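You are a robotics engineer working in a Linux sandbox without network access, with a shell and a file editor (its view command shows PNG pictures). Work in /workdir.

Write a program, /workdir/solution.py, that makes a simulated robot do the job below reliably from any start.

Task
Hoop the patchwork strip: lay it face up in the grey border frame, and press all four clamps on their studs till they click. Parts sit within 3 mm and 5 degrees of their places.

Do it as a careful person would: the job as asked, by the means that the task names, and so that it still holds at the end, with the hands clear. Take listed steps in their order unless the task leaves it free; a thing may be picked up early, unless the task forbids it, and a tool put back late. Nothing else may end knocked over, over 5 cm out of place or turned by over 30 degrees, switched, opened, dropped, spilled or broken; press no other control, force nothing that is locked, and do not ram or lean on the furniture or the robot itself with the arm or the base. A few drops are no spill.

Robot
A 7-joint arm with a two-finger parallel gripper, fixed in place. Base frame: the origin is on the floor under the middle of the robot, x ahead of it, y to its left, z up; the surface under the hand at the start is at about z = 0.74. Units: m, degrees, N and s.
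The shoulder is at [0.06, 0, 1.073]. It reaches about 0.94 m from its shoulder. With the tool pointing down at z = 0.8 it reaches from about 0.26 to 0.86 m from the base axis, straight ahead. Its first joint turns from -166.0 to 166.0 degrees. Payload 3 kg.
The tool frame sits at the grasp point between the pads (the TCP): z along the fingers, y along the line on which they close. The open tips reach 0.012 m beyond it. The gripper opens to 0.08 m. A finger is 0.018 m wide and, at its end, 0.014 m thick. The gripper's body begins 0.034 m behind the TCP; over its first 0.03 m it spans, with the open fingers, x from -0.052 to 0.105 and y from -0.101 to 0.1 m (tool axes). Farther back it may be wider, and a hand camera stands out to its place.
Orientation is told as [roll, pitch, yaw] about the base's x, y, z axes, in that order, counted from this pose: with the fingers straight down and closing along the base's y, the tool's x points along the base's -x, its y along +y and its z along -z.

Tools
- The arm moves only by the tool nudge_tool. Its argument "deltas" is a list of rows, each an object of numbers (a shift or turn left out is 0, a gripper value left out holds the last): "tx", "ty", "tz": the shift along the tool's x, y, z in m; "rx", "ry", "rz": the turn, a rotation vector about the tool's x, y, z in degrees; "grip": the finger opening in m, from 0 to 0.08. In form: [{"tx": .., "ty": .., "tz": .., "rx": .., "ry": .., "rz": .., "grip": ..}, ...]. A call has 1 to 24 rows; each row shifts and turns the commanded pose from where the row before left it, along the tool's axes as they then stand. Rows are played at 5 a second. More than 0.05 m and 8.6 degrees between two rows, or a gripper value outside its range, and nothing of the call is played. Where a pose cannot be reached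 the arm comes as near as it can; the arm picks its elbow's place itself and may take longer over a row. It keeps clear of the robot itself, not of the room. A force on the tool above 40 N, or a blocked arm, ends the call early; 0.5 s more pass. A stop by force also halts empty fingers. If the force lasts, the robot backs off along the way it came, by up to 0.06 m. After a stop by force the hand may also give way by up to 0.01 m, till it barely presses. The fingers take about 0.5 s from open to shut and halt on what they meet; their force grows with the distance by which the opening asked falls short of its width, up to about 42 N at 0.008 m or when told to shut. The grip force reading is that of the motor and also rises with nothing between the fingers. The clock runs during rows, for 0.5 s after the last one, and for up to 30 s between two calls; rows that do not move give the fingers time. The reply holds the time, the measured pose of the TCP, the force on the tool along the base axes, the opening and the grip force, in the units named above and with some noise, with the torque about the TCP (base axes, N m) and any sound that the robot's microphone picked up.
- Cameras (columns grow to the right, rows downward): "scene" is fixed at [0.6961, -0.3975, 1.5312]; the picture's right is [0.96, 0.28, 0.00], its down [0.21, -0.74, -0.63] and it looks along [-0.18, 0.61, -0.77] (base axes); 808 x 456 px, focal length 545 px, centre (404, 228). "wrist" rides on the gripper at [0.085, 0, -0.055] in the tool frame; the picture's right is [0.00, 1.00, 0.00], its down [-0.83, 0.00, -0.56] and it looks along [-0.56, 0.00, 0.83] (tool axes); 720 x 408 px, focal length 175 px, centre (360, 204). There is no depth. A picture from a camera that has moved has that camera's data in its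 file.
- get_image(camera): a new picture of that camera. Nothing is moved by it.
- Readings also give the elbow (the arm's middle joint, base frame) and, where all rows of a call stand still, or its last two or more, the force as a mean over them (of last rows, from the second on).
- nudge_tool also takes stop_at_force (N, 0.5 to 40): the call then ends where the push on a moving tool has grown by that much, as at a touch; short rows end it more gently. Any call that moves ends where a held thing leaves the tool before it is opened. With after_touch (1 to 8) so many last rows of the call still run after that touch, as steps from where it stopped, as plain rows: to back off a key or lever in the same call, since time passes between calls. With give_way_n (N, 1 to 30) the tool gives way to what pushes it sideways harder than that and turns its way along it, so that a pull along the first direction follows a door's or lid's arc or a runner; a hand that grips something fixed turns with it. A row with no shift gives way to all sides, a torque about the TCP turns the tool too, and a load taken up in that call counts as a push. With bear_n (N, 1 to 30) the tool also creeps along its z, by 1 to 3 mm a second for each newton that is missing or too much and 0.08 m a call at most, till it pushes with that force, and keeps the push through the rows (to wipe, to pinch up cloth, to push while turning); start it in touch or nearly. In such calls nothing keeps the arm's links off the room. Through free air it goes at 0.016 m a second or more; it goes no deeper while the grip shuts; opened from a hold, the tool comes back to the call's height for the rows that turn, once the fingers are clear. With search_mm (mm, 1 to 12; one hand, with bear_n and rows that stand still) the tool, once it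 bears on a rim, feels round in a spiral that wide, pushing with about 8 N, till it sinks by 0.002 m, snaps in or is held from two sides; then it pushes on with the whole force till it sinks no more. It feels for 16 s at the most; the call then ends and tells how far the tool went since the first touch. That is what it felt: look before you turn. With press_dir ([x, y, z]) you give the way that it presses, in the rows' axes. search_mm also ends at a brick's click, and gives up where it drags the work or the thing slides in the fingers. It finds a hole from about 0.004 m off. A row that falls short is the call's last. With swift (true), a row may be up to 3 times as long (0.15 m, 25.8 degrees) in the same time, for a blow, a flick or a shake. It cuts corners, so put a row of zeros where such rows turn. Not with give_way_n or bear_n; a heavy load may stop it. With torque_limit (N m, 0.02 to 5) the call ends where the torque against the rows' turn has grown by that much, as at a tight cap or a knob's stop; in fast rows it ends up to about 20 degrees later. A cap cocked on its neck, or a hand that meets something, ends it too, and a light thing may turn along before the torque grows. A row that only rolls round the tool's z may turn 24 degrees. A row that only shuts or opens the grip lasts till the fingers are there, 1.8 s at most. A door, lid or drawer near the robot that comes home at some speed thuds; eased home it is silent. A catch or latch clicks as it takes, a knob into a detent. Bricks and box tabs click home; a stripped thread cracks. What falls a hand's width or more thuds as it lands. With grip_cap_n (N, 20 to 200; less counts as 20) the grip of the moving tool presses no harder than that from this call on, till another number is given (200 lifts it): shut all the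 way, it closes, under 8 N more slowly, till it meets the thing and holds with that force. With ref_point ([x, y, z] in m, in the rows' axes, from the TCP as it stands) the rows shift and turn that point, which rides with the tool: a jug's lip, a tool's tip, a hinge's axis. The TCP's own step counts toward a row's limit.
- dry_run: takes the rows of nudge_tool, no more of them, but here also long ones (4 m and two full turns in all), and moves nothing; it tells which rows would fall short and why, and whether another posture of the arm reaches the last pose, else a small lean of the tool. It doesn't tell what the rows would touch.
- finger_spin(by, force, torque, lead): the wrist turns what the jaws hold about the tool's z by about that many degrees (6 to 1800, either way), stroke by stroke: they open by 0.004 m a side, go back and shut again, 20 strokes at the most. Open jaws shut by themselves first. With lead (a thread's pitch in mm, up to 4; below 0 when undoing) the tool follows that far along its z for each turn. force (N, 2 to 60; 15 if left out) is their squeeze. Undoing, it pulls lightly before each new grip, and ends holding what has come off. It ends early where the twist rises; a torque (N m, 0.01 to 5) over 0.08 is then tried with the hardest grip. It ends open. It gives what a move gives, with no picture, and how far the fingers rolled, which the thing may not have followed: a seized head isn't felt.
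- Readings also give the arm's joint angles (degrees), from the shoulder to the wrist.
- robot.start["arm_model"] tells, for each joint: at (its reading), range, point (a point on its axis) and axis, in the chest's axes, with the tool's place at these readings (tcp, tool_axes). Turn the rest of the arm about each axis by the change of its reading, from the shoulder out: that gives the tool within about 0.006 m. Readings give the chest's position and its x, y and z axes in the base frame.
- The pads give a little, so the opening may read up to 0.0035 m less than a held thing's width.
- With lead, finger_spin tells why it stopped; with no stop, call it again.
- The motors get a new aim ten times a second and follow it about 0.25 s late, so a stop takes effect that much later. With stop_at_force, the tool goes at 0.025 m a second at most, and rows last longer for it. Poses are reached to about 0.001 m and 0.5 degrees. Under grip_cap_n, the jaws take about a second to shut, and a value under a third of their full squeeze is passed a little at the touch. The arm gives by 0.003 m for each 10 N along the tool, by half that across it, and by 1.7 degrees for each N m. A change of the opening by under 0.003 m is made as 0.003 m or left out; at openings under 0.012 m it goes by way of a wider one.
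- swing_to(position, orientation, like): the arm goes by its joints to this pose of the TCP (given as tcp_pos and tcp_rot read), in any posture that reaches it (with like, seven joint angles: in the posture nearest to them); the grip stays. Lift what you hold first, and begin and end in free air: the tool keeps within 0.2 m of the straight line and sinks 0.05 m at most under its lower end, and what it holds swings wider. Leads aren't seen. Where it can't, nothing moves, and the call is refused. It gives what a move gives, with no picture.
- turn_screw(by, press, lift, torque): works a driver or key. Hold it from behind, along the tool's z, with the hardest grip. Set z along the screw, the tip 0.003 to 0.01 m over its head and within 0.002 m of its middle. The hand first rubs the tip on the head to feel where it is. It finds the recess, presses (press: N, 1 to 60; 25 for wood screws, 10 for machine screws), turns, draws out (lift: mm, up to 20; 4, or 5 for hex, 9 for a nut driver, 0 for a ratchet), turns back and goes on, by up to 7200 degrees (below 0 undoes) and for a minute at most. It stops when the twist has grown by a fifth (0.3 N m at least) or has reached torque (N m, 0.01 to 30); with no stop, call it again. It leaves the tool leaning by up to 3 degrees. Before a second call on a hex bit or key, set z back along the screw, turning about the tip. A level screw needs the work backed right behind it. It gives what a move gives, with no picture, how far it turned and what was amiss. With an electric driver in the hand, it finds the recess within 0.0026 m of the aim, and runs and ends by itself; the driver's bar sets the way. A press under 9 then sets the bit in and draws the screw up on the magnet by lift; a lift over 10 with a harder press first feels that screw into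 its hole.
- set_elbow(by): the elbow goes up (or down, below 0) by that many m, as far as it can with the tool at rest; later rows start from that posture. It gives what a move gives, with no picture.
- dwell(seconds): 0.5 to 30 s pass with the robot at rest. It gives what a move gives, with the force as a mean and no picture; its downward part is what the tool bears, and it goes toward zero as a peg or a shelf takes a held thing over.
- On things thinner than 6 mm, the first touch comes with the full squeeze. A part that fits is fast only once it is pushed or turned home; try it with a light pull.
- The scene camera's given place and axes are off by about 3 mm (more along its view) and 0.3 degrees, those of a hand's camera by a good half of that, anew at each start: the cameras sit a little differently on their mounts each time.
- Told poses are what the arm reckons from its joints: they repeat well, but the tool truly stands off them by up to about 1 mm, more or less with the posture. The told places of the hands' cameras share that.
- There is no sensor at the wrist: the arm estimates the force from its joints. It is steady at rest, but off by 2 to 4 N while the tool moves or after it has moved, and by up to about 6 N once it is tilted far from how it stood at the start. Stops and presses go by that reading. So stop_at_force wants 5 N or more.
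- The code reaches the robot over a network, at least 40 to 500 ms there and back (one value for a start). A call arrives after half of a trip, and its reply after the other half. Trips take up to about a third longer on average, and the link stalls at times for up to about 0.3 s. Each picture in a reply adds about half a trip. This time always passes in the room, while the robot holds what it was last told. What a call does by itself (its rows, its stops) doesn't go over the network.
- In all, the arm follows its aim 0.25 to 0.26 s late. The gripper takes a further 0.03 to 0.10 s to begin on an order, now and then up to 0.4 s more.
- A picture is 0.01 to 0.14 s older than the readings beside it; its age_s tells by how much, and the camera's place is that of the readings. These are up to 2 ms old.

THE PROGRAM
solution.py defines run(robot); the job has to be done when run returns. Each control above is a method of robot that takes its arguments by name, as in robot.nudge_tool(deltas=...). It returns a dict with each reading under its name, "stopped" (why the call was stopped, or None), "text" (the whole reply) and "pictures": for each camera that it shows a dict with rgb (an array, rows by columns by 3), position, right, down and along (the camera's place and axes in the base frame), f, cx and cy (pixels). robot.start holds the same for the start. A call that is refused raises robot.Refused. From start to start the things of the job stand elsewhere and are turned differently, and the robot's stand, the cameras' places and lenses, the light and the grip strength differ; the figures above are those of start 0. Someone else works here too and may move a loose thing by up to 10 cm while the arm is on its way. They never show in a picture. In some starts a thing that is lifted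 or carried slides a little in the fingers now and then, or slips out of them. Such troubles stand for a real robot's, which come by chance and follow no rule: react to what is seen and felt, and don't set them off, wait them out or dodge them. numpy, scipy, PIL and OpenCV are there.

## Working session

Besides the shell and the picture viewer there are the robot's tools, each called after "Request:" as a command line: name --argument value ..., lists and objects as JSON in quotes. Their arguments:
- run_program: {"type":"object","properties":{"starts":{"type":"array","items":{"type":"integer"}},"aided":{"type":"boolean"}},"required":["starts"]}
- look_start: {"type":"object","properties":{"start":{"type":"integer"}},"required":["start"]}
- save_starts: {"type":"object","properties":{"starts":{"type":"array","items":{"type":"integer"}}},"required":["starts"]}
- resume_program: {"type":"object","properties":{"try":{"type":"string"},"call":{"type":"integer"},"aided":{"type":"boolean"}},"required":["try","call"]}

Start 0 reads:
time_s: 0.0
tcp_pos: [0.4539, 0.0318, 1.0284]
tcp_rot: [0.0, 0.0, -0.1]
ft_force: [0.0, 0.0, 0.0]
moment: [0.0, 0.0, 0.0]
finger_gap: 0.0799
finger_force: 0.0
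joint angles: [4.1, -23.7, 0.5, 149.9, 0.3, 53.9, 4.5]
elbow: [0.0079, -0.0029, 1.3951]
chest position: [-0.0002, -0.0001, 1.0731]
chest axes: [[1.0, 0.0, 0.0], [0.0, 1.0, 0.0], [0.0, 0.0, 1.0]]
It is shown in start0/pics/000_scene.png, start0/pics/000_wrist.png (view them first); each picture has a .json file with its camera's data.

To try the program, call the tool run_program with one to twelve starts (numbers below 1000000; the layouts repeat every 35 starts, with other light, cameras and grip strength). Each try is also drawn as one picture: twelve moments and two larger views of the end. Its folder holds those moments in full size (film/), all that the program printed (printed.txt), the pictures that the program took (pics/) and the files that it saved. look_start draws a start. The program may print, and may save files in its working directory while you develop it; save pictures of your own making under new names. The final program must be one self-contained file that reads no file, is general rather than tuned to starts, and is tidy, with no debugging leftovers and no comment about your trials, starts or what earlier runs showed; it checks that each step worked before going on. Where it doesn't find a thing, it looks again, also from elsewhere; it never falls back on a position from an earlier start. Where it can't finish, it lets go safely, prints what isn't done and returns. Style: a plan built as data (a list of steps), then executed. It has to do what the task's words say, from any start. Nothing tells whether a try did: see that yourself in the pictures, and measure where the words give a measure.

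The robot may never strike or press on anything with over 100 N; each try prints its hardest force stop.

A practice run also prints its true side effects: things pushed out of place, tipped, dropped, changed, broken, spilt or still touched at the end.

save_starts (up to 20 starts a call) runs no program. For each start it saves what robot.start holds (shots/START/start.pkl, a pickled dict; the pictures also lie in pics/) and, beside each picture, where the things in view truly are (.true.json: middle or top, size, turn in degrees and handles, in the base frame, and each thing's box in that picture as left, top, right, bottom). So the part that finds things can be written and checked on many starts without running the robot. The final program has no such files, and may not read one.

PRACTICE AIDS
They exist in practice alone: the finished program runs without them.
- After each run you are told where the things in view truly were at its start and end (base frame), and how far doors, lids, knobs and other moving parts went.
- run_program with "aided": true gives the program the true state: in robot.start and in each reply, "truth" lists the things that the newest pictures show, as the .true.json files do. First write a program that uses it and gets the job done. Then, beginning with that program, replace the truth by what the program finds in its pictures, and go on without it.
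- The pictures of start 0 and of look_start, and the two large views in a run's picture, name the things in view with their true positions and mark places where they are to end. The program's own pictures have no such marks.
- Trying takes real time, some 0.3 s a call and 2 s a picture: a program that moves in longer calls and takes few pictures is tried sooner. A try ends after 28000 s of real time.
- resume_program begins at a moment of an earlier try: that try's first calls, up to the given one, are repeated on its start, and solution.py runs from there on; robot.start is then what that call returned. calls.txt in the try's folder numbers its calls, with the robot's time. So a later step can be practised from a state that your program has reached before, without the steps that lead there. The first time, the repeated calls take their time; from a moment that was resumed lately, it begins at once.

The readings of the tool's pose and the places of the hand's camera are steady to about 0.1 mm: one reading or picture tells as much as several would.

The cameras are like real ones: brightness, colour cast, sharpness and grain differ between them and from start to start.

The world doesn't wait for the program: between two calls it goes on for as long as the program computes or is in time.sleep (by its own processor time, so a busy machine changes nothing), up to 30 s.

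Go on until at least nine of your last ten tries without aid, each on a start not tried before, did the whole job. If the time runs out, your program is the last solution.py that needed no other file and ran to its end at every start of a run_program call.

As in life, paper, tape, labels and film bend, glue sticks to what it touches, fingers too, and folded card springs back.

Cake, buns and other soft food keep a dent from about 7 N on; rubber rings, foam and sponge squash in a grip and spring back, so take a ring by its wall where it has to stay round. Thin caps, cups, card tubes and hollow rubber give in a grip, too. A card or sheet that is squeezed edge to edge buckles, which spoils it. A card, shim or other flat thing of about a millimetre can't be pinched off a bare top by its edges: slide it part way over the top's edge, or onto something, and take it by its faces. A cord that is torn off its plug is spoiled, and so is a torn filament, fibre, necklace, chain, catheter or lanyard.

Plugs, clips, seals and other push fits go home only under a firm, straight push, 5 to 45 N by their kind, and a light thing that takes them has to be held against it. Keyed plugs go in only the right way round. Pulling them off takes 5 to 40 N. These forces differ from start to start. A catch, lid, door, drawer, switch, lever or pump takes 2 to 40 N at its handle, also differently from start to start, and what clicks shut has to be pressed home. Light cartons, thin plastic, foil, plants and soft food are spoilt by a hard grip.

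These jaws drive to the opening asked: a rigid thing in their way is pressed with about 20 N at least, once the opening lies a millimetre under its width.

```bash
cd /workdir; ls -laR . | head -50; cat start0/pics/*.json
```

```text
.:
total 16
drwxr-xr-x  4 agent agent 4096 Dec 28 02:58 .
drwxr-xr-x 22 root  root  4096 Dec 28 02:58 ..
drwxr-xr-x  2 agent agent 4096 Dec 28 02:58 pics
drwxr-xr-x  3 agent agent 4096 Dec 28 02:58 start0

./pics:
total 8
drwxr-xr-x 2 agent agent 4096 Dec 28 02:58 .
drwxr-xr-x 4 agent agent 4096 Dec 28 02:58 ..

./start0:
total 12
drwxr-xr-x 3 agent agent 4096 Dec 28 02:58 .
drwxr-xr-x 4 agent agent 4096 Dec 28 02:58 ..
drwxr-xr-x 2 agent agent 4096 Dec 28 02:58 pics

./start0/pics:
total 944
drwxr-xr-x 2 agent agent   4096 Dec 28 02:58 .
drwxr-xr-x 3 agent agent   4096 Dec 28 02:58 ..
-rw-r--r-- 1 agent agent    198 Jan  1  1970 000_scene.json
-rw-r--r-- 1 agent agent 539342 Jan  1  1970 000_scene.png
-rw-r--r-- 1 agent agent    195 Jan  1  1970 000_wrist.json
-rw-r--r-- 1 agent agent 406990 Jan  1  1970 000_wrist.png
{"position": [0.6961, -0.3975, 1.5312], "right": [0.9611, 0.2761, 0.0], "down": [0.2134, -0.7428, -0.6346], "along": [-0.1752, 0.6099, -0.7728], "f": 544.6, "cx": 404.0, "cy": 228.0, "age_s": 0.111}{"position": [0.3691, 0.0322, 1.0841], "right": [0.0025, 1.0, 0.0005], "down": [0.8277, -0.0024, 0.5611], "along": [0.5611, -0.001, -0.8277], "f": 174.7, "cx": 360.0, "cy": 204.0, "age_s": 0.104}
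```

View /workdir/start0/pics/000_scene.png

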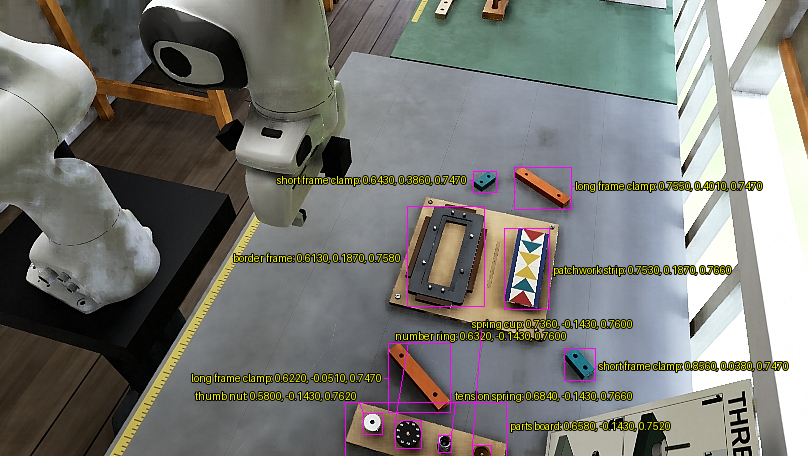

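View /workdir/start0/pics/000_wrist.png

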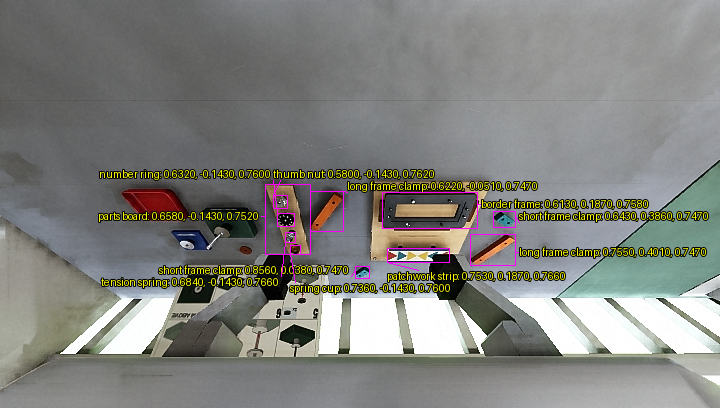

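Request:
save_starts --starts '[0,1,2,3,4,5,6,7,8,9,10,11,12,13,14,15,16,17,18,19]'

```text
shots/0: start.pkl, pics/000_scene.true.json, pics/000_wrist.true.json
shots/1: start.pkl, pics/000_scene.true.json, pics/000_wrist.true.json
shots/2: start.pkl, pics/000_scene.true.json, pics/000_wrist.true.json
shots/3: start.pkl, pics/000_scene.true.json, pics/000_wrist.true.json
shots/4: start.pkl, pics/000_scene.true.json, pics/000_wrist.true.json
shots/5: start.pkl, pics/000_scene.true.json, pics/000_wrist.true.json
shots/6: start.pkl, pics/000_scene.true.json, pics/000_wrist.true.json
shots/7: start.pkl, pics/000_scene.true.json, pics/000_wrist.true.json
shots/8: start.pkl, pics/000_scene.true.json, pics/000_wrist.true.json
shots/9: start.pkl, pics/000_scene.true.json, pics/000_wrist.true.json
shots/10: start.pkl, pics/000_scene.true.json, pics/000_wrist.true.json
shots/11: start.pkl, pics/000_scene.true.json, pics/000_wrist.true.json
shots/12: start.pkl, pics/000_scene.true.json, pics/000_wrist.true.json
shots/13: start.pkl, pics/000_scene.true.json, pics/000_wrist.true.json
shots/14: start.pkl, pics/000_scene.true.json, pics/000_wrist.true.json
shots/15: start.pkl, pics/000_scene.true.json, pics/000_wrist.true.json
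shots/16: start.pkl, pics/000_scene.true.json, pics/000_wrist.true.json
shots/17: start.pkl, pics/000_scene.true.json, pics/000_wrist.true.json
shots/18: start.pkl, pics/000_scene.true.json, pics/000_wrist.true.json
shots/19: start.pkl, pics/000_scene.true.json, pics/000_wrist.true.json
```

```bash
cd /workdir; ls -R shots | head -40; nproc; free -g; python3 -V; python3 -c "import cv2,scipy,numpy;print(cv2.__version__,scipy.__version__,numpy.__version__)"; pip list 2>/dev/null
```

```text
shots:
0
1
10
11
12
13
14
15
16
17
18
19
2
3
4
5
6
7
8
9

shots/0:
pics
start.pkl

shots/0/pics:
000_scene.json
000_scene.png
000_scene.true.json
000_wrist.json
000_wrist.png
000_wrist.true.json

shots/1:
pics
start.pkl

shots/1/pics:
000_scene.json
2
               total        used        free      shared  buff/cache   available
Mem:               3           0           3           0           0           3
Swap:              0           0           0
Python 3.13.15
4.12.0 1.16.1 2.3.5
```

```bash
cd /workdir; cat shots/0/pics/000_scene.true.json; echo; cat shots/1/pics/000_scene.true.json; python3 -c "
import pickle
d=pickle.load(open('shots/0/start.pkl','rb'))
for k,v in d.items():
    if k=='pictures':
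        for c,p in v.items(): print(c,{a:(b if a!='rgb' else b.shape) for a,b in p.items()})
    else: print(k,v)
"
```

```text
{"time_s": 0.0, "things": [{"name": "patchwork strip", "centre": [0.753, 0.187, 0.766], "size": [0.16, 0.055, 0.003], "yaw": -90.0, "tilt": 0, "foot_top_z": [0.765, 0.768], "box": [504, 228, 549, 309]}, {"name": "long frame clamp", "centre": [0.755, 0.401, 0.747], "size": [0.12, 0.022, 0.014], "yaw": -30.0, "tilt": 0, "foot_top_z": [0.74, 0.754], "box": [514, 167, 571, 209]}, {"name": "long frame clamp", "centre": [0.622, -0.051, 0.747], "size": [0.12, 0.022, 0.014], "yaw": 145.0, "tilt": 0, "foot_top_z": [0.74, 0.754], "box": [388, 343, 450, 412]}, {"name": "short frame clamp", "centre": [0.643, 0.386, 0.747], "size": [0.022, 0.042, 0.014], "yaw": 150.0, "tilt": 0, "foot_top_z": [0.74, 0.754], "box": [473, 171, 496, 192]}, {"name": "short frame clamp", "centre": [0.856, 0.038, 0.747], "size": [0.022, 0.042, 0.014], "yaw": 47.0, "tilt": 0, "foot_top_z": [0.74, 0.754], "box": [564, 348, 595, 380]}, {"name": "thumb nut", "centre": [0.58, -0.143, 0.762], "size": [0.024, 0.024, 0.012], "yaw": -90.0, "tilt": 0, "foot_top_z": [0.756, 0.768], "box": [363, 413, 382, 434]}, {"name": "border frame", "centre": [0.613, 0.187, 0.758], "size": [0.2, 0.096, 0.017], "yaw": -90.0, "tilt": 0, "foot_top_z": [0.749, 0.766], "box": [407, 206, 484, 306]}, {"name": "number ring", "centre": [0.632, -0.143, 0.76], "size": [0.035, 0.035, 0.009], "yaw": -90.0, "tilt": 0, "foot_top_z": [0.756, 0.765], "box": [395, 420, 421, 448]}, {"name": "tension spring", "centre": [0.684, -0.143, 0.766], "size": [0.017, 0.017, 0.02], "yaw": -90.0, "tilt": 0, "foot_top_z": [0.756, 0.776], "box": [438, 435, 451, 452]}, {"name": "parts board", "centre": [0.658, -0.143, 0.752], "size": [0.22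, 0.06, 0.025], "yaw": 0.0, "tilt": 0, "foot_top_z": [0.74, 0.765], "box": [345, 402, 506, 456]}, {"name": "spring cup", "centre": [0.736, -0.143, 0.76], "size": [0.025, 0.025, 0.009], "yaw": -90.0, "tilt": 0, "foot_top_z": [0.756, 0.765], "box": [472, 445, 491, 456]}]}
{"time_s": 0.0, "things": [{"name": "patchwork strip", "centre": [0.753, 0.287, 0.766], "size": [0.16, 0.055, 0.003], "yaw": -90.0, "tilt": 0, "foot_top_z": [0.765, 0.768], "box": [184, 258, 258, 356]}, {"name": "long frame clamp", "centre": [0.828, 0.287, 0.747], "size": [0.12, 0.022, 0.014], "yaw": 82.0, "tilt": 0, "foot_top_z": [0.74, 0.754], "box": [150, 269, 206, 341]}, {"name": "long frame clamp", "centre": [0.68, 0.089, 0.747], "size": [0.12, 0.022, 0.014], "yaw": -107.0, "tilt": 0, "foot_top_z": [0.74, 0.754], "box": [282, 190, 333, 248]}, {"name": "short frame clamp", "centre": [0.388, 0.325, 0.747], "size": [0.022, 0.042, 0.014], "yaw": 147.0, "tilt": 0, "foot_top_z": [0.74, 0.754], "box": [447, 357, 478, 391]}, {"name": "short frame clamp", "centre": [0.767, 0.072, 0.747], "size": [0.022, 0.042, 0.014], "yaw": 42.0, "tilt": 0, "foot_top_z": [0.74, 0.754], "box": [251, 191, 273, 216]}, {"name": "border frame", "centre": [0.613, 0.287, 0.758], "size": [0.2, 0.096, 0.017], "yaw": -90.0, "tilt": 0, "foot_top_z": [0.749, 0.766], "box": [263, 263, 361, 393]}, {"name": "thumb nut", "centre": [0.58, -0.043, 0.762], "size": [0.024, 0.024, 0.012], "yaw": -90.0, "tilt": 0, "foot_top_z": [0.756, 0.768], "box": [374, 157, 389, 171]}, {"name": "number ring", "centre": [0.632, -0.043, 0.76], "size": [0.035, 0.035, 0.009], "yaw": -90.0, "tilt": 0, "foot_top_z": [0.756, 0.765], "box": [343, 153, 363, 170]}, {"name": "tension spring", "centre": [0.684, -0.043, 0.766], "size": [0.017, 0.017, 0.02], "yaw": -90.0,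 "tilt": 0, "foot_top_z": [0.756, 0.776], "box": [320, 148, 330, 162]}, {"name": "parts board", "centre": [0.658, -0.043, 0.752], "size": [0.22, 0.06, 0.025], "yaw": 0.0, "tilt": 0, "foot_top_z": [0.74, 0.765], "box": [277, 146, 402, 187]}]}stopped None
text time_s: 0.0
tcp_pos: [0.4539, 0.0318, 1.0284]
tcp_rot: [0.0, 0.0, -0.1]
ft_force: [0.0, 0.0, 0.0]
moment: [0.0, 0.0, 0.0]
finger_gap: 0.0799
finger_force: 0.0
joint angles: [4.1, -23.7, 0.5, 149.9, 0.3, 53.9, 4.5]
elbow: [0.0079, -0.0029, 1.3951]
chest position: [-0.0002, -0.0001, 1.0731]
chest axes: [[1.0, 0.0, 0.0], [0.0, 1.0, 0.0], [0.0, 0.0, 1.0]]
time_s 0.0
tcp_pos [0.4539, 0.0318, 1.0284]
tcp_rot [0.0, 0.0, -0.1]
ft_force [0.0, 0.0, 0.0]
moment [0.0, 0.0, 0.0]
finger_gap 0.0799
finger_force 0.0
joint angles [4.1, -23.7, 0.5, 149.9, 0.3, 53.9, 4.5]
elbow [0.0079, -0.0029, 1.3951]
chest position [-0.0002, -0.0001, 1.0731]
chest axes [[1.0, 0.0, 0.0], [0.0, 1.0, 0.0], [0.0, 0.0, 1.0]]
scene {'position': array([ 0.6961, -0.3975,  1.5312]), 'right': array([0.9611, 0.2761, 0.    ]), 'down': array([ 0.2134, -0.7428, -0.6346]), 'along': array([-0.1752,  0.6099, -0.7728]), 'f': 544.6, 'cx': 404.0, 'cy': 228.0, 'age_s': 0.111, 'rgb': (456, 808, 3)}
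wrist {'position': array([0.3691, 0.0322, 1.0841]), 'right': array([2.5e-03, 1.0e+00, 5.0e-04]), 'down': array([ 0.8277, -0.0024,  0.5611]), 'along': array([ 0.5611, -0.001 , -0.8277]), 'f': 174.7, 'cx': 360.0, 'cy': 204.0, 'age_s': 0.104, 'rgb': (408, 720, 3)}
arm_model {'at': [4.11, -23.73, 0.51, 149.88, 0.29, 53.88, 4.45], 'range': [[-164.0, 164.0], [-99.0, 99.0], [-164.0, 164.0], [6.0, 174.0], [-164.0, 164.0], [-33.0, 179.0], [-209.0, 119.0]], 'point': [[0.06, 0.0, 0.0], [0.06, 0.0, 0.0], [-0.0669, -0.0091, 0.2893], [0.0084, -0.003, 0.3225], [0.3661, 0.0251, 0.1626], [0.3661, 0.0251, 0.1626], [0.4538, 0.0319, 0.0556]], 'axis': [[0.0, 0.0, 1.0], [-0.0716, 0.9974, 0.0], [-0.4015, -0.0288, 0.9154], [-0.0797, 0.9968, -0.0036], [0.8051, 0.0623, -0.5898], [-0.0767, 0.9971, 0.0006], [-0.0005, 0.0005, -1.0]], 'slides': [False, False, False, False, False, False, False], 'tcp': [0.4537, 0.0319, -0.0444], 'tool_axes': [[-1.0, 0.001, 0.0005], [0.001, 1.0, 0.0005], [-0.0005, 0.0005, -1.0]]}
```

Request:
save_starts --starts '[20,21,22,23,24,25,26,27,28,29,30,31,32,33,34]'

```text
shots/20: start.pkl, pics/000_scene.true.json, pics/000_wrist.true.json
shots/21: start.pkl, pics/000_scene.true.json, pics/000_wrist.true.json
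shots/22: start.pkl, pics/000_scene.true.json, pics/000_wrist.true.json
shots/23: start.pkl, pics/000_scene.true.json, pics/000_wrist.true.json
shots/24: start.pkl, pics/000_scene.true.json, pics/000_wrist.true.json
shots/25: start.pkl, pics/000_scene.true.json, pics/000_wrist.true.json
shots/26: start.pkl, pics/000_scene.true.json, pics/000_wrist.true.json
shots/27: start.pkl, pics/000_scene.true.json, pics/000_wrist.true.json
shots/28: start.pkl, pics/000_scene.true.json, pics/000_wrist.true.json
shots/29: start.pkl, pics/000_scene.true.json, pics/000_wrist.true.json
shots/30: start.pkl, pics/000_scene.true.json, pics/000_wrist.true.json
shots/31: start.pkl, pics/000_scene.true.json, pics/000_wrist.true.json
shots/32: start.pkl, pics/000_scene.true.json, pics/000_wrist.true.json
shots/33: start.pkl, pics/000_scene.true.json, pics/000_wrist.true.json
shots/34: start.pkl, pics/000_scene.true.json, pics/000_wrist.true.json
```

```bash
cd /workdir; mkdir -p dev; cat > dev/mont.py <<'E'
import pickle,json,cv2,numpy as np
for k in range(0,35,6):
    ims=[]
    for s in range(k,k+6):
        if s>34: ims.append(np.zeros((456,808,3),np.uint8)); continue
        d=pickle.load(open(f'shots/{s}/start.pkl','rb'))
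        im=d['pictures']['scene']['rgb'][...,::-1].copy()
        im=cv2.resize(im,(808,456))
        cv2.putText(im,str(s),(10,30),0,1,(0,255,255),2)
        ims.append(im)
    cv2.imwrite(f'dev/m{k}.png',np.vstack([np.hstack(ims[i:i+2]) for i in (0,2,4)]))
for s in range(35):
    d=pickle.load(open(f'shots/{s}/start.pkl','rb'))
    th={}
    for c in ('scene','wrist'):
        for t in json.load(open(f'shots/{s}/pics/000_{c}.true.json'))['things']:
            th[(t['name'],tuple(t['centre']))]=t
    p=d['pictures']
    print(s,d['tcp_pos'],d['tcp_rot'],p['scene']['position'],p['scene']['f'],p['scene']['rgb'].shape,p['wrist']['f'],p['wrist']['rgb'].shape,d['chest position'])
    for t in sorted(th.values(),key=lambda t:t['name']):
        if 'frame' in t['name'] or 'strip' in t['name']: print('    ',t['name'],t['centre'],t['size'],t['yaw'],t['tilt'])
E
python3 dev/mont.py
```

```text
0 [0.4539, 0.0318, 1.0284] [0.0, 0.0, -0.1] [ 0.6961 -0.3975  1.5312] 544.6 (456, 808, 3) 174.7 (408, 720, 3) [-0.0002, -0.0001, 1.0731]
     border frame [0.613, 0.187, 0.758] [0.2, 0.096, 0.017] -90.0 0
     long frame clamp [0.755, 0.401, 0.747] [0.12, 0.022, 0.014] -30.0 0
     long frame clamp [0.622, -0.051, 0.747] [0.12, 0.022, 0.014] 145.0 0
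     patchwork strip [0.753, 0.187, 0.766] [0.16, 0.055, 0.003] -90.0 0
     short frame clamp [0.643, 0.386, 0.747] [0.022, 0.042, 0.014] 150.0 0
     short frame clamp [0.856, 0.038, 0.747] [0.022, 0.042, 0.014] 47.0 0
1 [0.4556, 0.1676, 1.0423] [0.0, 0.0, 0.1] [0.4025 0.7196 1.5701] 626.4 (456, 808, 3) 174.7 (408, 720, 3) [-0.0001, -0.0001, 1.0731]
     border frame [0.613, 0.287, 0.758] [0.2, 0.096, 0.017] -90.0 0
     long frame clamp [0.828, 0.287, 0.747] [0.12, 0.022, 0.014] 82.0 0
     long frame clamp [0.68, 0.089, 0.747] [0.12, 0.022, 0.014] -107.0 0
     patchwork strip [0.753, 0.287, 0.766] [0.16, 0.055, 0.003] -90.0 0
     short frame clamp [0.388, 0.325, 0.747] [0.022, 0.042, 0.014] 147.0 0
     short frame clamp [0.767, 0.072, 0.747] [0.022, 0.042, 0.014] 42.0 0
2 [0.5055, -0.0625, 1.0212] [0.0, 0.0, 0.1] [0.3918 0.655  1.5863] 550.7 (456, 808, 3) 174.7 (408, 720, 3) [-0.0, -0.0, 1.0731]
     long frame clamp [0.737, 0.49, 0.747] [0.12, 0.022, 0.014] -2.0 0
     long frame clamp [0.696, 0.099, 0.747] [0.12, 0.022, 0.014] -116.0 0
     patchwork strip [0.803, 0.287, 0.766] [0.16, 0.055, 0.003] -90.0 0
     short frame clamp [0.589, 0.523, 0.747] [0.022, 0.042, 0.014] -90.0 0
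     short frame clamp [0.782, 0.119, 0.747] [0.022, 0.042, 0.014] 122.0 0
3 [0.4023, 0.2578, 1.0249] [0.0, 0.0, 0.1] [ 0.8273 -0.5485  1.3885] 599.4 (456, 808, 3) 174.7 (408, 720, 3) [-0.0001, -0.0002, 1.073]
     border frame [0.613, 0.087, 0.758] [0.2, 0.096, 0.017] -90.0 0
     long frame clamp [0.784, 0.307, 0.747] [0.12, 0.022, 0.014] 167.0 0
     long frame clamp [0.584, -0.108, 0.747] [0.12, 0.022, 0.014] 69.0 0
     patchwork strip [0.753, 0.087, 0.766] [0.16, 0.055, 0.003] -90.0 0
     short frame clamp [0.603, 0.225, 0.747] [0.022, 0.042, 0.014] 93.0 0
     short frame clamp [0.696, -0.099, 0.747] [0.022, 0.042, 0.014] 70.0 0
4 [0.17, 0.4546, 1.0378] [0.0, 0.0, 0.0] [0.4022 1.0078 1.4556] 592.4 (456, 808, 3) 174.7 (408, 720, 3) [0.0001, -0.0, 1.0731]
     long frame clamp [0.707, 0.588, 0.747] [0.12, 0.022, 0.014] 178.0 0
     long frame clamp [0.576, 0.123, 0.747] [0.12, 0.022, 0.014] -160.0 0
     patchwork strip [0.753, 0.337, 0.766] [0.16, 0.055, 0.003] -90.0 0
     short frame clamp [0.421, 0.383, 0.747] [0.022, 0.042, 0.014] 63.0 0
     short frame clamp [0.753, 0.18, 0.747] [0.022, 0.042, 0.014] 18.0 0
5 [0.4486, 0.0718, 0.9857] [0.0, 0.0, 0.0] [0.8802 0.5644 1.5113] 513.5 (456, 808, 3) 174.7 (408, 720, 3) [-0.0, 0.0001, 1.073]
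     border frame [0.613, 0.087, 0.758] [0.2, 0.096, 0.017] -90.0 0
     long frame clamp [0.715, -0.121, 0.747] [0.12, 0.022, 0.014] 148.0 0
     long frame clamp [0.497, 0.029, 0.747] [0.12, 0.022, 0.014] 100.0 0
     patchwork strip [0.753, 0.087, 0.766] [0.16, 0.055, 0.003] -90.0 0
     short frame clamp [0.835, 0.071, 0.747] [0.022, 0.042, 0.014] 95.0 0
     short frame clamp [0.812, 0.288, 0.747] [0.022, 0.042, 0.014] -175.0 0
6 [0.4327, 0.3191, 1.0241] [0.0, -0.1, 0.0] [ 0.4454 -0.337   1.5301] 594.4 (456, 808, 3) 174.7 (408, 720, 3) [0.0, -0.0001, 1.0729]
     border frame [0.613, 0.287, 0.758] [0.2, 0.096, 0.017] -90.0 0
     long frame clamp [0.73, 0.479, 0.747] [0.12, 0.022, 0.014] 132.0 0
     long frame clamp [0.643, 0.063, 0.747] [0.12, 0.022, 0.014] 154.0 0
     patchwork strip [0.753, 0.287, 0.766] [0.16, 0.055, 0.003] -90.0 0
     short frame clamp [0.463, 0.377, 0.747] [0.022, 0.042, 0.014] 113.0 0
     short frame clamp [0.848, 0.106, 0.747] [0.022, 0.042, 0.014] -142.0 0
7 [0.4225, -0.0046, 1.0524] [0.0, 0.0, 0.1] [0.2169 0.7069 1.4582] 626.4 (456, 808, 3) 174.7 (408, 720, 3) [-0.0002, 0.0001, 1.073]
     border frame [0.613, 0.187, 0.758] [0.2, 0.096, 0.017] -90.0 0
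     long frame clamp [0.874, 0.274, 0.747] [0.12, 0.022, 0.014] -26.0 0
     long frame clamp [0.511, 0.08, 0.747] [0.12, 0.022, 0.014] -108.0 0
     patchwork strip [0.753, 0.187, 0.766] [0.16, 0.055, 0.003] -90.0 0
     short frame clamp [0.472, 0.238, 0.747] [0.022, 0.042, 0.014] 160.0 0
     short frame clamp [0.844, 0.024, 0.747] [0.022, 0.042, 0.014] -9.0 0
8 [0.373, 0.4177, 1.0099] [0.0, 0.0, 0.0] [ 0.8864 -0.3048  1.3551] 597.8 (456, 808, 3) 174.7 (408, 720, 3) [-0.0001, -0.0002, 1.0731]
     border frame [0.613, 0.287, 0.758] [0.2, 0.096, 0.017] -90.0 0
     long frame clamp [0.512, 0.453, 0.747] [0.12, 0.022, 0.014] -156.0 0
     long frame clamp [0.524, 0.109, 0.747] [0.12, 0.022, 0.014] 8.0 0
     patchwork strip [0.753, 0.287, 0.766] [0.16, 0.055, 0.003] -90.0 0
     short frame clamp [0.504, 0.197, 0.747] [0.022, 0.042, 0.014] 39.0 0
     short frame clamp [0.625, 0.077, 0.747] [0.022, 0.042, 0.014] 170.0 0
9 [0.4159, 0.2495, 0.9955] [0.0, 0.0, 0.0] [0.5402 0.778  1.5076] 546.6 (456, 808, 3) 174.7 (408, 720, 3) [-0.0, -0.0001, 1.073]
     border frame [0.613, 0.187, 0.758] [0.2, 0.096, 0.017] -90.0 0
     long frame clamp [0.877, 0.109, 0.747] [0.12, 0.022, 0.014] -59.0 0
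     long frame clamp [0.647, -0.028, 0.747] [0.12, 0.022, 0.014] 81.0 0
     patchwork strip [0.753, 0.187, 0.766] [0.16, 0.055, 0.003] -90.0 0
     short frame clamp [0.503, 0.285, 0.747] [0.022, 0.042, 0.014] -127.0 0
     short frame clamp [0.596, 0.427, 0.747] [0.022, 0.042, 0.014] 130.0 0
10 [0.4027, 0.2705, 1.0236] [0.0, 0.0, 0.0] [ 0.7011 -0.3667  1.4563] 592.8 (456, 808, 3) 174.7 (408, 720, 3) [0.0, 0.0001, 1.0731]
     border frame [0.613, 0.187, 0.758] [0.2, 0.096, 0.017] -90.0 0
     long frame clamp [0.694, 0.345, 0.747] [0.12, 0.022, 0.014] -2.0 0
     long frame clamp [0.875, 0.122, 0.747] [0.12, 0.022, 0.014] 177.0 0
     patchwork strip [0.753, 0.187, 0.766] [0.16, 0.055, 0.003] -90.0 0
     short frame clamp [0.675, 0.431, 0.747] [0.022, 0.042, 0.014] 82.0 0
     short frame clamp [0.653, 0.04, 0.747] [0.022, 0.042, 0.014] 128.0 0
11 [0.4952, -0.2392, 1.0546] [0.0, 0.0, 0.0] [-0.0495 -1.316   1.7804] 613.1 (456, 808, 3) 174.7 (408, 720, 3) [0.0003, 0.0002, 1.073]
     long frame clamp [0.538, -0.577, 0.747] [0.12, 0.022, 0.014] 162.0 0
     long frame clamp [0.164, -0.801, 0.747] [0.12, 0.022, 0.014] -81.0 0
     patchwork strip [0.382, -0.683, 0.766] [0.16, 0.055, 0.003] -135.0 0
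     short frame clamp [0.207, -0.41, 0.747] [0.022, 0.042, 0.014] 170.0 0
     short frame clamp [0.095, -0.716, 0.747] [0.022, 0.042, 0.014] -58.0 0
12 [0.3882, -0.0781, 1.0863] [0.1, 0.1, -0.1] [0.1653 0.8148 1.5335] 572.7 (456, 808, 3) 174.7 (408, 720, 3) [-0.0001, 0.0001, 1.073]
     long frame clamp [0.67, 0.633, 0.747] [0.12, 0.022, 0.014] 23.0 0
     long frame clamp [0.505, 0.196, 0.747] [0.12, 0.022, 0.014] -108.0 0
     patchwork strip [0.753, 0.387, 0.766] [0.16, 0.055, 0.003] -90.0 0
     short frame clamp [0.521, 0.535, 0.747] [0.022, 0.042, 0.014] -132.0 0
     short frame clamp [0.625, 0.181, 0.747] [0.022, 0.042, 0.014] 110.0 0
13 [0.4999, 0.1958, 1.002] [0.0, 0.0, 0.0] [0.4451 1.1842 1.4992] 626.4 (456, 808, 3) 174.7 (408, 720, 3) [-0.0001, 0.0, 1.0729]
     border frame [0.663, 0.287, 0.758] [0.2, 0.096, 0.017] -90.0 0
     long frame clamp [0.511, 0.381, 0.747] [0.12, 0.022, 0.014] -85.0 0
     long frame clamp [0.586, 0.097, 0.747] [0.12, 0.022, 0.014] 28.0 0
     patchwork strip [0.803, 0.287, 0.766] [0.16, 0.055, 0.003] -90.0 0
     short frame clamp [0.554, 0.198, 0.747] [0.022, 0.042, 0.014] -143.0 0
     short frame clamp [0.745, 0.101, 0.747] [0.022, 0.042, 0.014] -13.0 0
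14 [0.5387, -0.0374, 1.0362] [0.0, -0.1, 0.1] [0.2455 0.4936 1.6023] 626.4 (456, 808, 3) 174.7 (408, 720, 3) [-0.0001, 0.0002, 1.0731]
     border frame [0.613, 0.087, 0.758] [0.2, 0.096, 0.017] -90.0 0
     long frame clamp [0.762, 0.339, 0.747] [0.12, 0.022, 0.014] 16.0 0
     long frame clamp [0.585, -0.081, 0.747] [0.12, 0.022, 0.014] 178.0 0
     patchwork strip [0.753, 0.087, 0.766] [0.16, 0.055, 0.003] -90.0 0
     short frame clamp [0.513, 0.187, 0.747] [0.022, 0.042, 0.014] 113.0 0
     short frame clamp [0.73, -0.071, 0.747] [0.022, 0.042, 0.014] -116.0 0
15 [0.5046, 0.0649, 1.0506] [0.0, 0.0, 0.0] [0.7119 0.8715 1.4309] 588.6 (456, 808, 3) 174.7 (408, 720, 3) [-0.0003, 0.0001, 1.073]
     border frame [0.663, 0.237, 0.758] [0.2, 0.096, 0.017] -90.0 0
     long frame clamp [0.659, 0.419, 0.747] [0.12, 0.022, 0.014] -40.0 0
     long frame clamp [0.622, 0.022, 0.747] [0.12, 0.022, 0.014] 111.0 0
     patchwork strip [0.803, 0.237, 0.766] [0.16, 0.055, 0.003] -90.0 0
     short frame clamp [0.514, 0.356, 0.747] [0.022, 0.042, 0.014] 61.0 0
     short frame clamp [0.857, 0.038, 0.747] [0.022, 0.042, 0.014] 51.0 0
16 [0.3723, 0.3109, 1.0337] [-0.1, 0.1, 0.1] [ 0.4073 -0.2939  1.5882] 626.4 (456, 808, 3) 174.7 (408, 720, 3) [-0.0002, 0.0001, 1.073]
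     border frame [0.613, 0.287, 0.758] [0.2, 0.096, 0.017] -90.0 0
     long frame clamp [0.574, 0.526, 0.747] [0.12, 0.022, 0.014] 97.0 0
     long frame clamp [0.374, 0.167, 0.747] [0.12, 0.022, 0.014] -33.0 0
     patchwork strip [0.753, 0.287, 0.766] [0.16, 0.055, 0.003] -90.0 0
     short frame clamp [0.706, 0.491, 0.747] [0.022, 0.042, 0.014] 69.0 0
     short frame clamp [0.792, 0.081, 0.747] [0.022, 0.042, 0.014] 52.0 0
17 [0.523, 0.0403, 1.0384] [0.0, 0.0, -0.1] [0.3399 0.6954 1.6084] 626.4 (456, 808, 3) 174.7 (408, 720, 3) [0.0001, 0.0001, 1.0729]
     border frame [0.613, 0.187, 0.758] [0.2, 0.096, 0.017] -90.0 0
     long frame clamp [0.682, 0.37, 0.747] [0.12, 0.022, 0.014] 59.0 0
     long frame clamp [0.409, 0.119, 0.747] [0.12, 0.022, 0.014] -52.0 0
     patchwork strip [0.753, 0.187, 0.766] [0.16, 0.055, 0.003] -90.0 0
     short frame clamp [0.517, 0.383, 0.747] [0.022, 0.042, 0.014] -49.0 0
     short frame clamp [0.82, 0.163, 0.747] [0.022, 0.042, 0.014] -36.0 0
18 [0.3263, -0.4426, 1.0414] [0.0, 0.1, -0.1] [0.6922 0.3676 1.6135] 434.4 (456, 808, 3) 174.7 (408, 720, 3) [0.0, -0.0, 1.0732]
     long frame clamp [0.846, 0.075, 0.747] [0.12, 0.022, 0.014] 83.0 0
     long frame clamp [0.741, -0.31, 0.747] [0.12, 0.022, 0.014] 70.0 0
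     patchwork strip [0.753, -0.113, 0.766] [0.16, 0.055, 0.003] -90.0 0
     short frame clamp [0.529, 0.041, 0.747] [0.022, 0.042, 0.014] 137.0 0
     short frame clamp [0.672, -0.264, 0.747] [0.022, 0.042, 0.014] -95.0 0
19 [0.5489, 0.0064, 0.9993] [0.0, 0.0, 0.1] [0.9094 0.6402 1.5478] 515.4 (456, 808, 3) 174.7 (408, 720, 3) [-0.0, -0.0, 1.0728]
     border frame [0.613, 0.337, 0.758] [0.2, 0.096, 0.017] -90.0 0
     long frame clamp [0.835, 0.413, 0.747] [0.12, 0.022, 0.014] -116.0 0
     long frame clamp [0.715, 0.137, 0.747] [0.12, 0.022, 0.014] 59.0 0
     patchwork strip [0.753, 0.337, 0.766] [0.16, 0.055, 0.003] -90.0 0
     short frame clamp [0.646, 0.529, 0.747] [0.022, 0.042, 0.014] -26.0 0
     short frame clamp [0.528, 0.133, 0.747] [0.022, 0.042, 0.014] 37.0 0
20 [0.4219, 0.0606, 1.0587] [0.0, 0.1, 0.0] [-0.0467  0.5027  1.521 ] 582.4 (456, 808, 3) 174.7 (408, 720, 3) [0.0001, -0.0001, 1.0729]
     long frame clamp [0.426, 0.6, 0.747] [0.12, 0.022, 0.014] 126.0 0
     long frame clamp [0.499, 0.197, 0.747] [0.12, 0.022, 0.014] -17.0 0
     patchwork strip [0.753, 0.387, 0.766] [0.16, 0.055, 0.003] -90.0 0
     short frame clamp [0.587, 0.612, 0.747] [0.022, 0.042, 0.014] 126.0 0
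     short frame clamp [0.672, 0.165, 0.747] [0.022, 0.042, 0.014] -87.0 0
21 [0.419, -0.1041, 1.0404] [0.0, 0.0, 0.0] [0.5606 0.7147 1.6021] 531.9 (456, 808, 3) 174.7 (408, 720, 3) [-0.0001, -0.0, 1.073]
     long frame clamp [0.697, -0.033, 0.747] [0.12, 0.022, 0.014] -106.0 0
     long frame clamp [0.501, -0.032, 0.747] [0.12, 0.022, 0.014] 50.0 0
     patchwork strip [0.753, 0.187, 0.766] [0.16, 0.055, 0.003] -90.0 0
     short frame clamp [0.68, 0.45, 0.747] [0.022, 0.042, 0.014] 8.0 0
     short frame clamp [0.844, 0.033, 0.747] [0.022, 0.042, 0.014] 126.0 0
22 [0.5291, 0.0588, 1.0617] [0.0, 0.0, 0.0] [ 0.396  -0.4754  1.6178] 539.9 (456, 808, 3) 174.7 (408, 720, 3) [0.0001, 0.0001, 1.0729]
     border frame [0.613, -0.013, 0.758] [0.2, 0.096, 0.017] -90.0 0
     long frame clamp [0.911, 0.075, 0.747] [0.12, 0.022, 0.014] -66.0 0
     long frame clamp [0.515, -0.238, 0.747] [0.12, 0.022, 0.014] 178.0 0
     patchwork strip [0.753, -0.013, 0.766] [0.16, 0.055, 0.003] -90.0 0
     short frame clamp [0.762, 0.192, 0.747] [0.022, 0.042, 0.014] -60.0 0
     short frame clamp [0.746, -0.187, 0.747] [0.022, 0.042, 0.014] -47.0 0
23 [0.4317, 0.1885, 1.0486] [0.0, 0.0, 0.0] [ 0.1101 -0.7198  1.3386] 618.0 (456, 808, 3) 174.7 (408, 720, 3) [-0.0, -0.0, 1.073]
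     long frame clamp [0.818, 0.132, 0.747] [0.12, 0.022, 0.014] 151.0 0
     long frame clamp [0.44, -0.259, 0.747] [0.12, 0.022, 0.014] -69.0 0
     patchwork strip [0.753, -0.113, 0.766] [0.16, 0.055, 0.003] -90.0 0
     short frame clamp [0.6, 0.045, 0.747] [0.022, 0.042, 0.014] 163.0 0
     short frame clamp [0.729, -0.342, 0.747] [0.022, 0.042, 0.014] 91.0 0
24 [0.2191, 0.4774, 1.0427] [0.0, 0.0, 0.1] [ 0.536  -0.365   1.4978] 626.4 (456, 808, 3) 174.7 (408, 720, 3) [-0.0001, -0.0001, 1.0729]
     long frame clamp [0.518, 0.399, 0.747] [0.12, 0.022, 0.014] 168.0 0
     long frame clamp [0.497, 0.125, 0.747] [0.12, 0.022, 0.014] -171.0 0
     patchwork strip [0.803, 0.287, 0.766] [0.16, 0.055, 0.003] -90.0 0
     short frame clamp [0.57, 0.303, 0.747] [0.022, 0.042, 0.014] 160.0 0
     short frame clamp [0.801, 0.098, 0.747] [0.022, 0.042, 0.014] -101.0 0
25 [0.4154, 0.0474, 1.0515] [0.0, 0.0, 0.1] [ 0.8846 -0.2574  1.528 ] 547.3 (456, 808, 3) 174.7 (408, 720, 3) [0.0, -0.0002, 1.0729]
     long frame clamp [0.572, 0.463, 0.747] [0.12, 0.022, 0.014] -166.0 0
     long frame clamp [0.559, 0.118, 0.747] [0.12, 0.022, 0.014] -41.0 0
     patchwork strip [0.803, 0.287, 0.766] [0.16, 0.055, 0.003] -90.0 0
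     short frame clamp [0.553, 0.37, 0.747] [0.022, 0.042, 0.014] 5.0 0
     short frame clamp [0.903, 0.146, 0.747] [0.022, 0.042, 0.014] 97.0 0
26 [0.3961, 0.3955, 1.0366] [0.0, 0.1, 0.1] [ 0.9078 -0.4955  1.3608] 584.8 (456, 808, 3) 174.7 (408, 720, 3) [-0.0, 0.0, 1.073]
     long frame clamp [0.493, 0.202, 0.747] [0.12, 0.022, 0.014] 78.0 0
     long frame clamp [0.506, 0.022, 0.747] [0.12, 0.022, 0.014] 78.0 0
     patchwork strip [0.753, 0.087, 0.766] [0.16, 0.055, 0.003] -90.0 0
     short frame clamp [0.791, 0.298, 0.747] [0.022, 0.042, 0.014] -74.0 0
     short frame clamp [0.472, -0.173, 0.747] [0.022, 0.042, 0.014] 171.0 0
27 [0.4106, 0.2594, 1.0232] [0.0, 0.0, 0.1] [ 0.7552 -0.3926  1.3488] 555.6 (456, 808, 3) 174.7 (408, 720, 3) [-0.0001, -0.0001, 1.073]
     border frame [0.613, 0.187, 0.758] [0.2, 0.096, 0.017] -90.0 0
     long frame clamp [0.614, 0.383, 0.747] [0.12, 0.022, 0.014] -3.0 0
     long frame clamp [0.475, 0.115, 0.747] [0.12, 0.022, 0.014] -46.0 0
     patchwork strip [0.753, 0.187, 0.766] [0.16, 0.055, 0.003] -90.0 0
     short frame clamp [0.543, 0.485, 0.747] [0.022, 0.042, 0.014] -8.0 0
     short frame clamp [0.618, 0.031, 0.747] [0.022, 0.042, 0.014] 104.0 0
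28 [0.3001, 0.425, 0.9932] [0.0, 0.0, 0.0] [ 0.6166 -0.3369  1.5845] 523.9 (456, 808, 3) 174.7 (408, 720, 3) [-0.0001, 0.0, 1.0731]
     long frame clamp [0.567, 0.336, 0.747] [0.12, 0.022, 0.014] -172.0 0
     long frame clamp [0.58, -0.066, 0.747] [0.12, 0.022, 0.014] -167.0 0
     patchwork strip [0.753, 0.087, 0.766] [0.16, 0.055, 0.003] -90.0 0
     short frame clamp [0.468, 0.114, 0.747] [0.022, 0.042, 0.014] 74.0 0
     short frame clamp [0.834, 0.059, 0.747] [0.022, 0.042, 0.014] 164.0 0
29 [0.4312, 0.0559, 1.084] [0.0, 0.0, 0.1] [-0.0113  0.7023  1.3312] 626.4 (456, 808, 3) 174.7 (408, 720, 3) [-0.0001, 0.0002, 1.0731]
     border frame [0.613, 0.187, 0.758] [0.2, 0.096, 0.017] -90.0 0
     long frame clamp [0.633, 0.409, 0.747] [0.12, 0.022, 0.014] -66.0 0
     long frame clamp [0.444, 0.283, 0.747] [0.12, 0.022, 0.014] 82.0 0
     patchwork strip [0.753, 0.187, 0.766] [0.16, 0.055, 0.003] -90.0 0
     short frame clamp [0.514, 0.288, 0.747] [0.022, 0.042, 0.014] -45.0 0
     short frame clamp [0.589, 0.027, 0.747] [0.022, 0.042, 0.014] -38.0 0
30 [0.4118, -0.1562, 1.0013] [0.1, 0.1, 0.1] [0.7    0.5781 1.6123] 463.8 (456, 808, 3) 174.7 (408, 720, 3) [0.0, -0.0001, 1.0729]
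     long frame clamp [0.465, 0.348, 0.747] [0.12, 0.022, 0.014] 11.0 0
     long frame clamp [0.691, -0.074, 0.747] [0.12, 0.022, 0.014] -168.0 0
     patchwork strip [0.753, 0.187, 0.766] [0.16, 0.055, 0.003] -90.0 0
     short frame clamp [0.74, 0.39, 0.747] [0.022, 0.042, 0.014] 63.0 0
     short frame clamp [0.493, 0.274, 0.747] [0.022, 0.042, 0.014] -16.0 0
31 [0.3823, 0.4088, 1.0206] [0.0, 0.0, 0.0] [0.7302 0.8774 1.349 ] 626.4 (456, 808, 3) 174.7 (408, 720, 3) [0.0, 0.0001, 1.0731]
     long frame clamp [0.769, 0.263, 0.747] [0.12, 0.022, 0.014] -170.0 0
     long frame clamp [0.851, -0.043, 0.747] [0.12, 0.022, 0.014] 86.0 0
     patchwork strip [0.753, 0.087, 0.766] [0.16, 0.055, 0.003] -90.0 0
     short frame clamp [0.826, 0.199, 0.747] [0.022, 0.042, 0.014] 160.0 0
     short frame clamp [0.667, -0.063, 0.747] [0.022, 0.042, 0.014] -19.0 0
32 [0.3377, 0.3481, 1.0719] [0.0, 0.1, 0.0] [0.5185 0.8513 1.3686] 558.5 (456, 808, 3) 174.7 (408, 720, 3) [-0.0001, -0.0, 1.073]
     long frame clamp [0.717, 0.39, 0.747] [0.12, 0.022, 0.014] -164.0 0
     long frame clamp [0.653, -0.104, 0.747] [0.12, 0.022, 0.014] 161.0 0
     patchwork strip [0.753, 0.087, 0.766] [0.16, 0.055, 0.003] -90.0 0
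     short frame clamp [0.487, 0.15, 0.747] [0.022, 0.042, 0.014] -20.0 0
     short frame clamp [0.532, -0.096, 0.747] [0.022, 0.042, 0.014] -134.0 0
33 [0.4144, -0.1245, 1.001] [0.0, 0.0, 0.0] [0.7081 0.7217 1.5507] 564.6 (456, 808, 3) 174.7 (408, 720, 3) [0.0004, 0.0001, 1.073]
     border frame [0.613, 0.087, 0.758] [0.2, 0.096, 0.017] -90.0 0
     long frame clamp [0.618, 0.331, 0.747] [0.12, 0.022, 0.014] 85.0 0
     long frame clamp [0.477, -0.088, 0.747] [0.12, 0.022, 0.014] -162.0 0
     patchwork strip [0.753, 0.087, 0.766] [0.16, 0.055, 0.003] -90.0 0
     short frame clamp [0.859, 0.257, 0.747] [0.022, 0.042, 0.014] 97.0 0
     short frame clamp [0.721, -0.073, 0.747] [0.022, 0.042, 0.014] 66.0 0
34 [0.1734, 0.458, 1.057] [0.0, 0.0, 0.1] [0.0735 0.8824 1.4735] 626.4 (456, 808, 3) 174.7 (408, 720, 3) [0.0001, -0.0001, 1.0729]
     long frame clamp [0.512, 0.392, 0.747] [0.12, 0.022, 0.014] 107.0 0
     long frame clamp [0.392, 0.249, 0.747] [0.12, 0.022, 0.014] 133.0 0
     patchwork strip [0.753, 0.287, 0.766] [0.16, 0.055, 0.003] -90.0 0
     short frame clamp [0.71, 0.565, 0.747] [0.022, 0.042, 0.014] -163.0 0
     short frame clamp [0.818, 0.193, 0.747] [0.022, 0.042, 0.014] -153.0 0
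```

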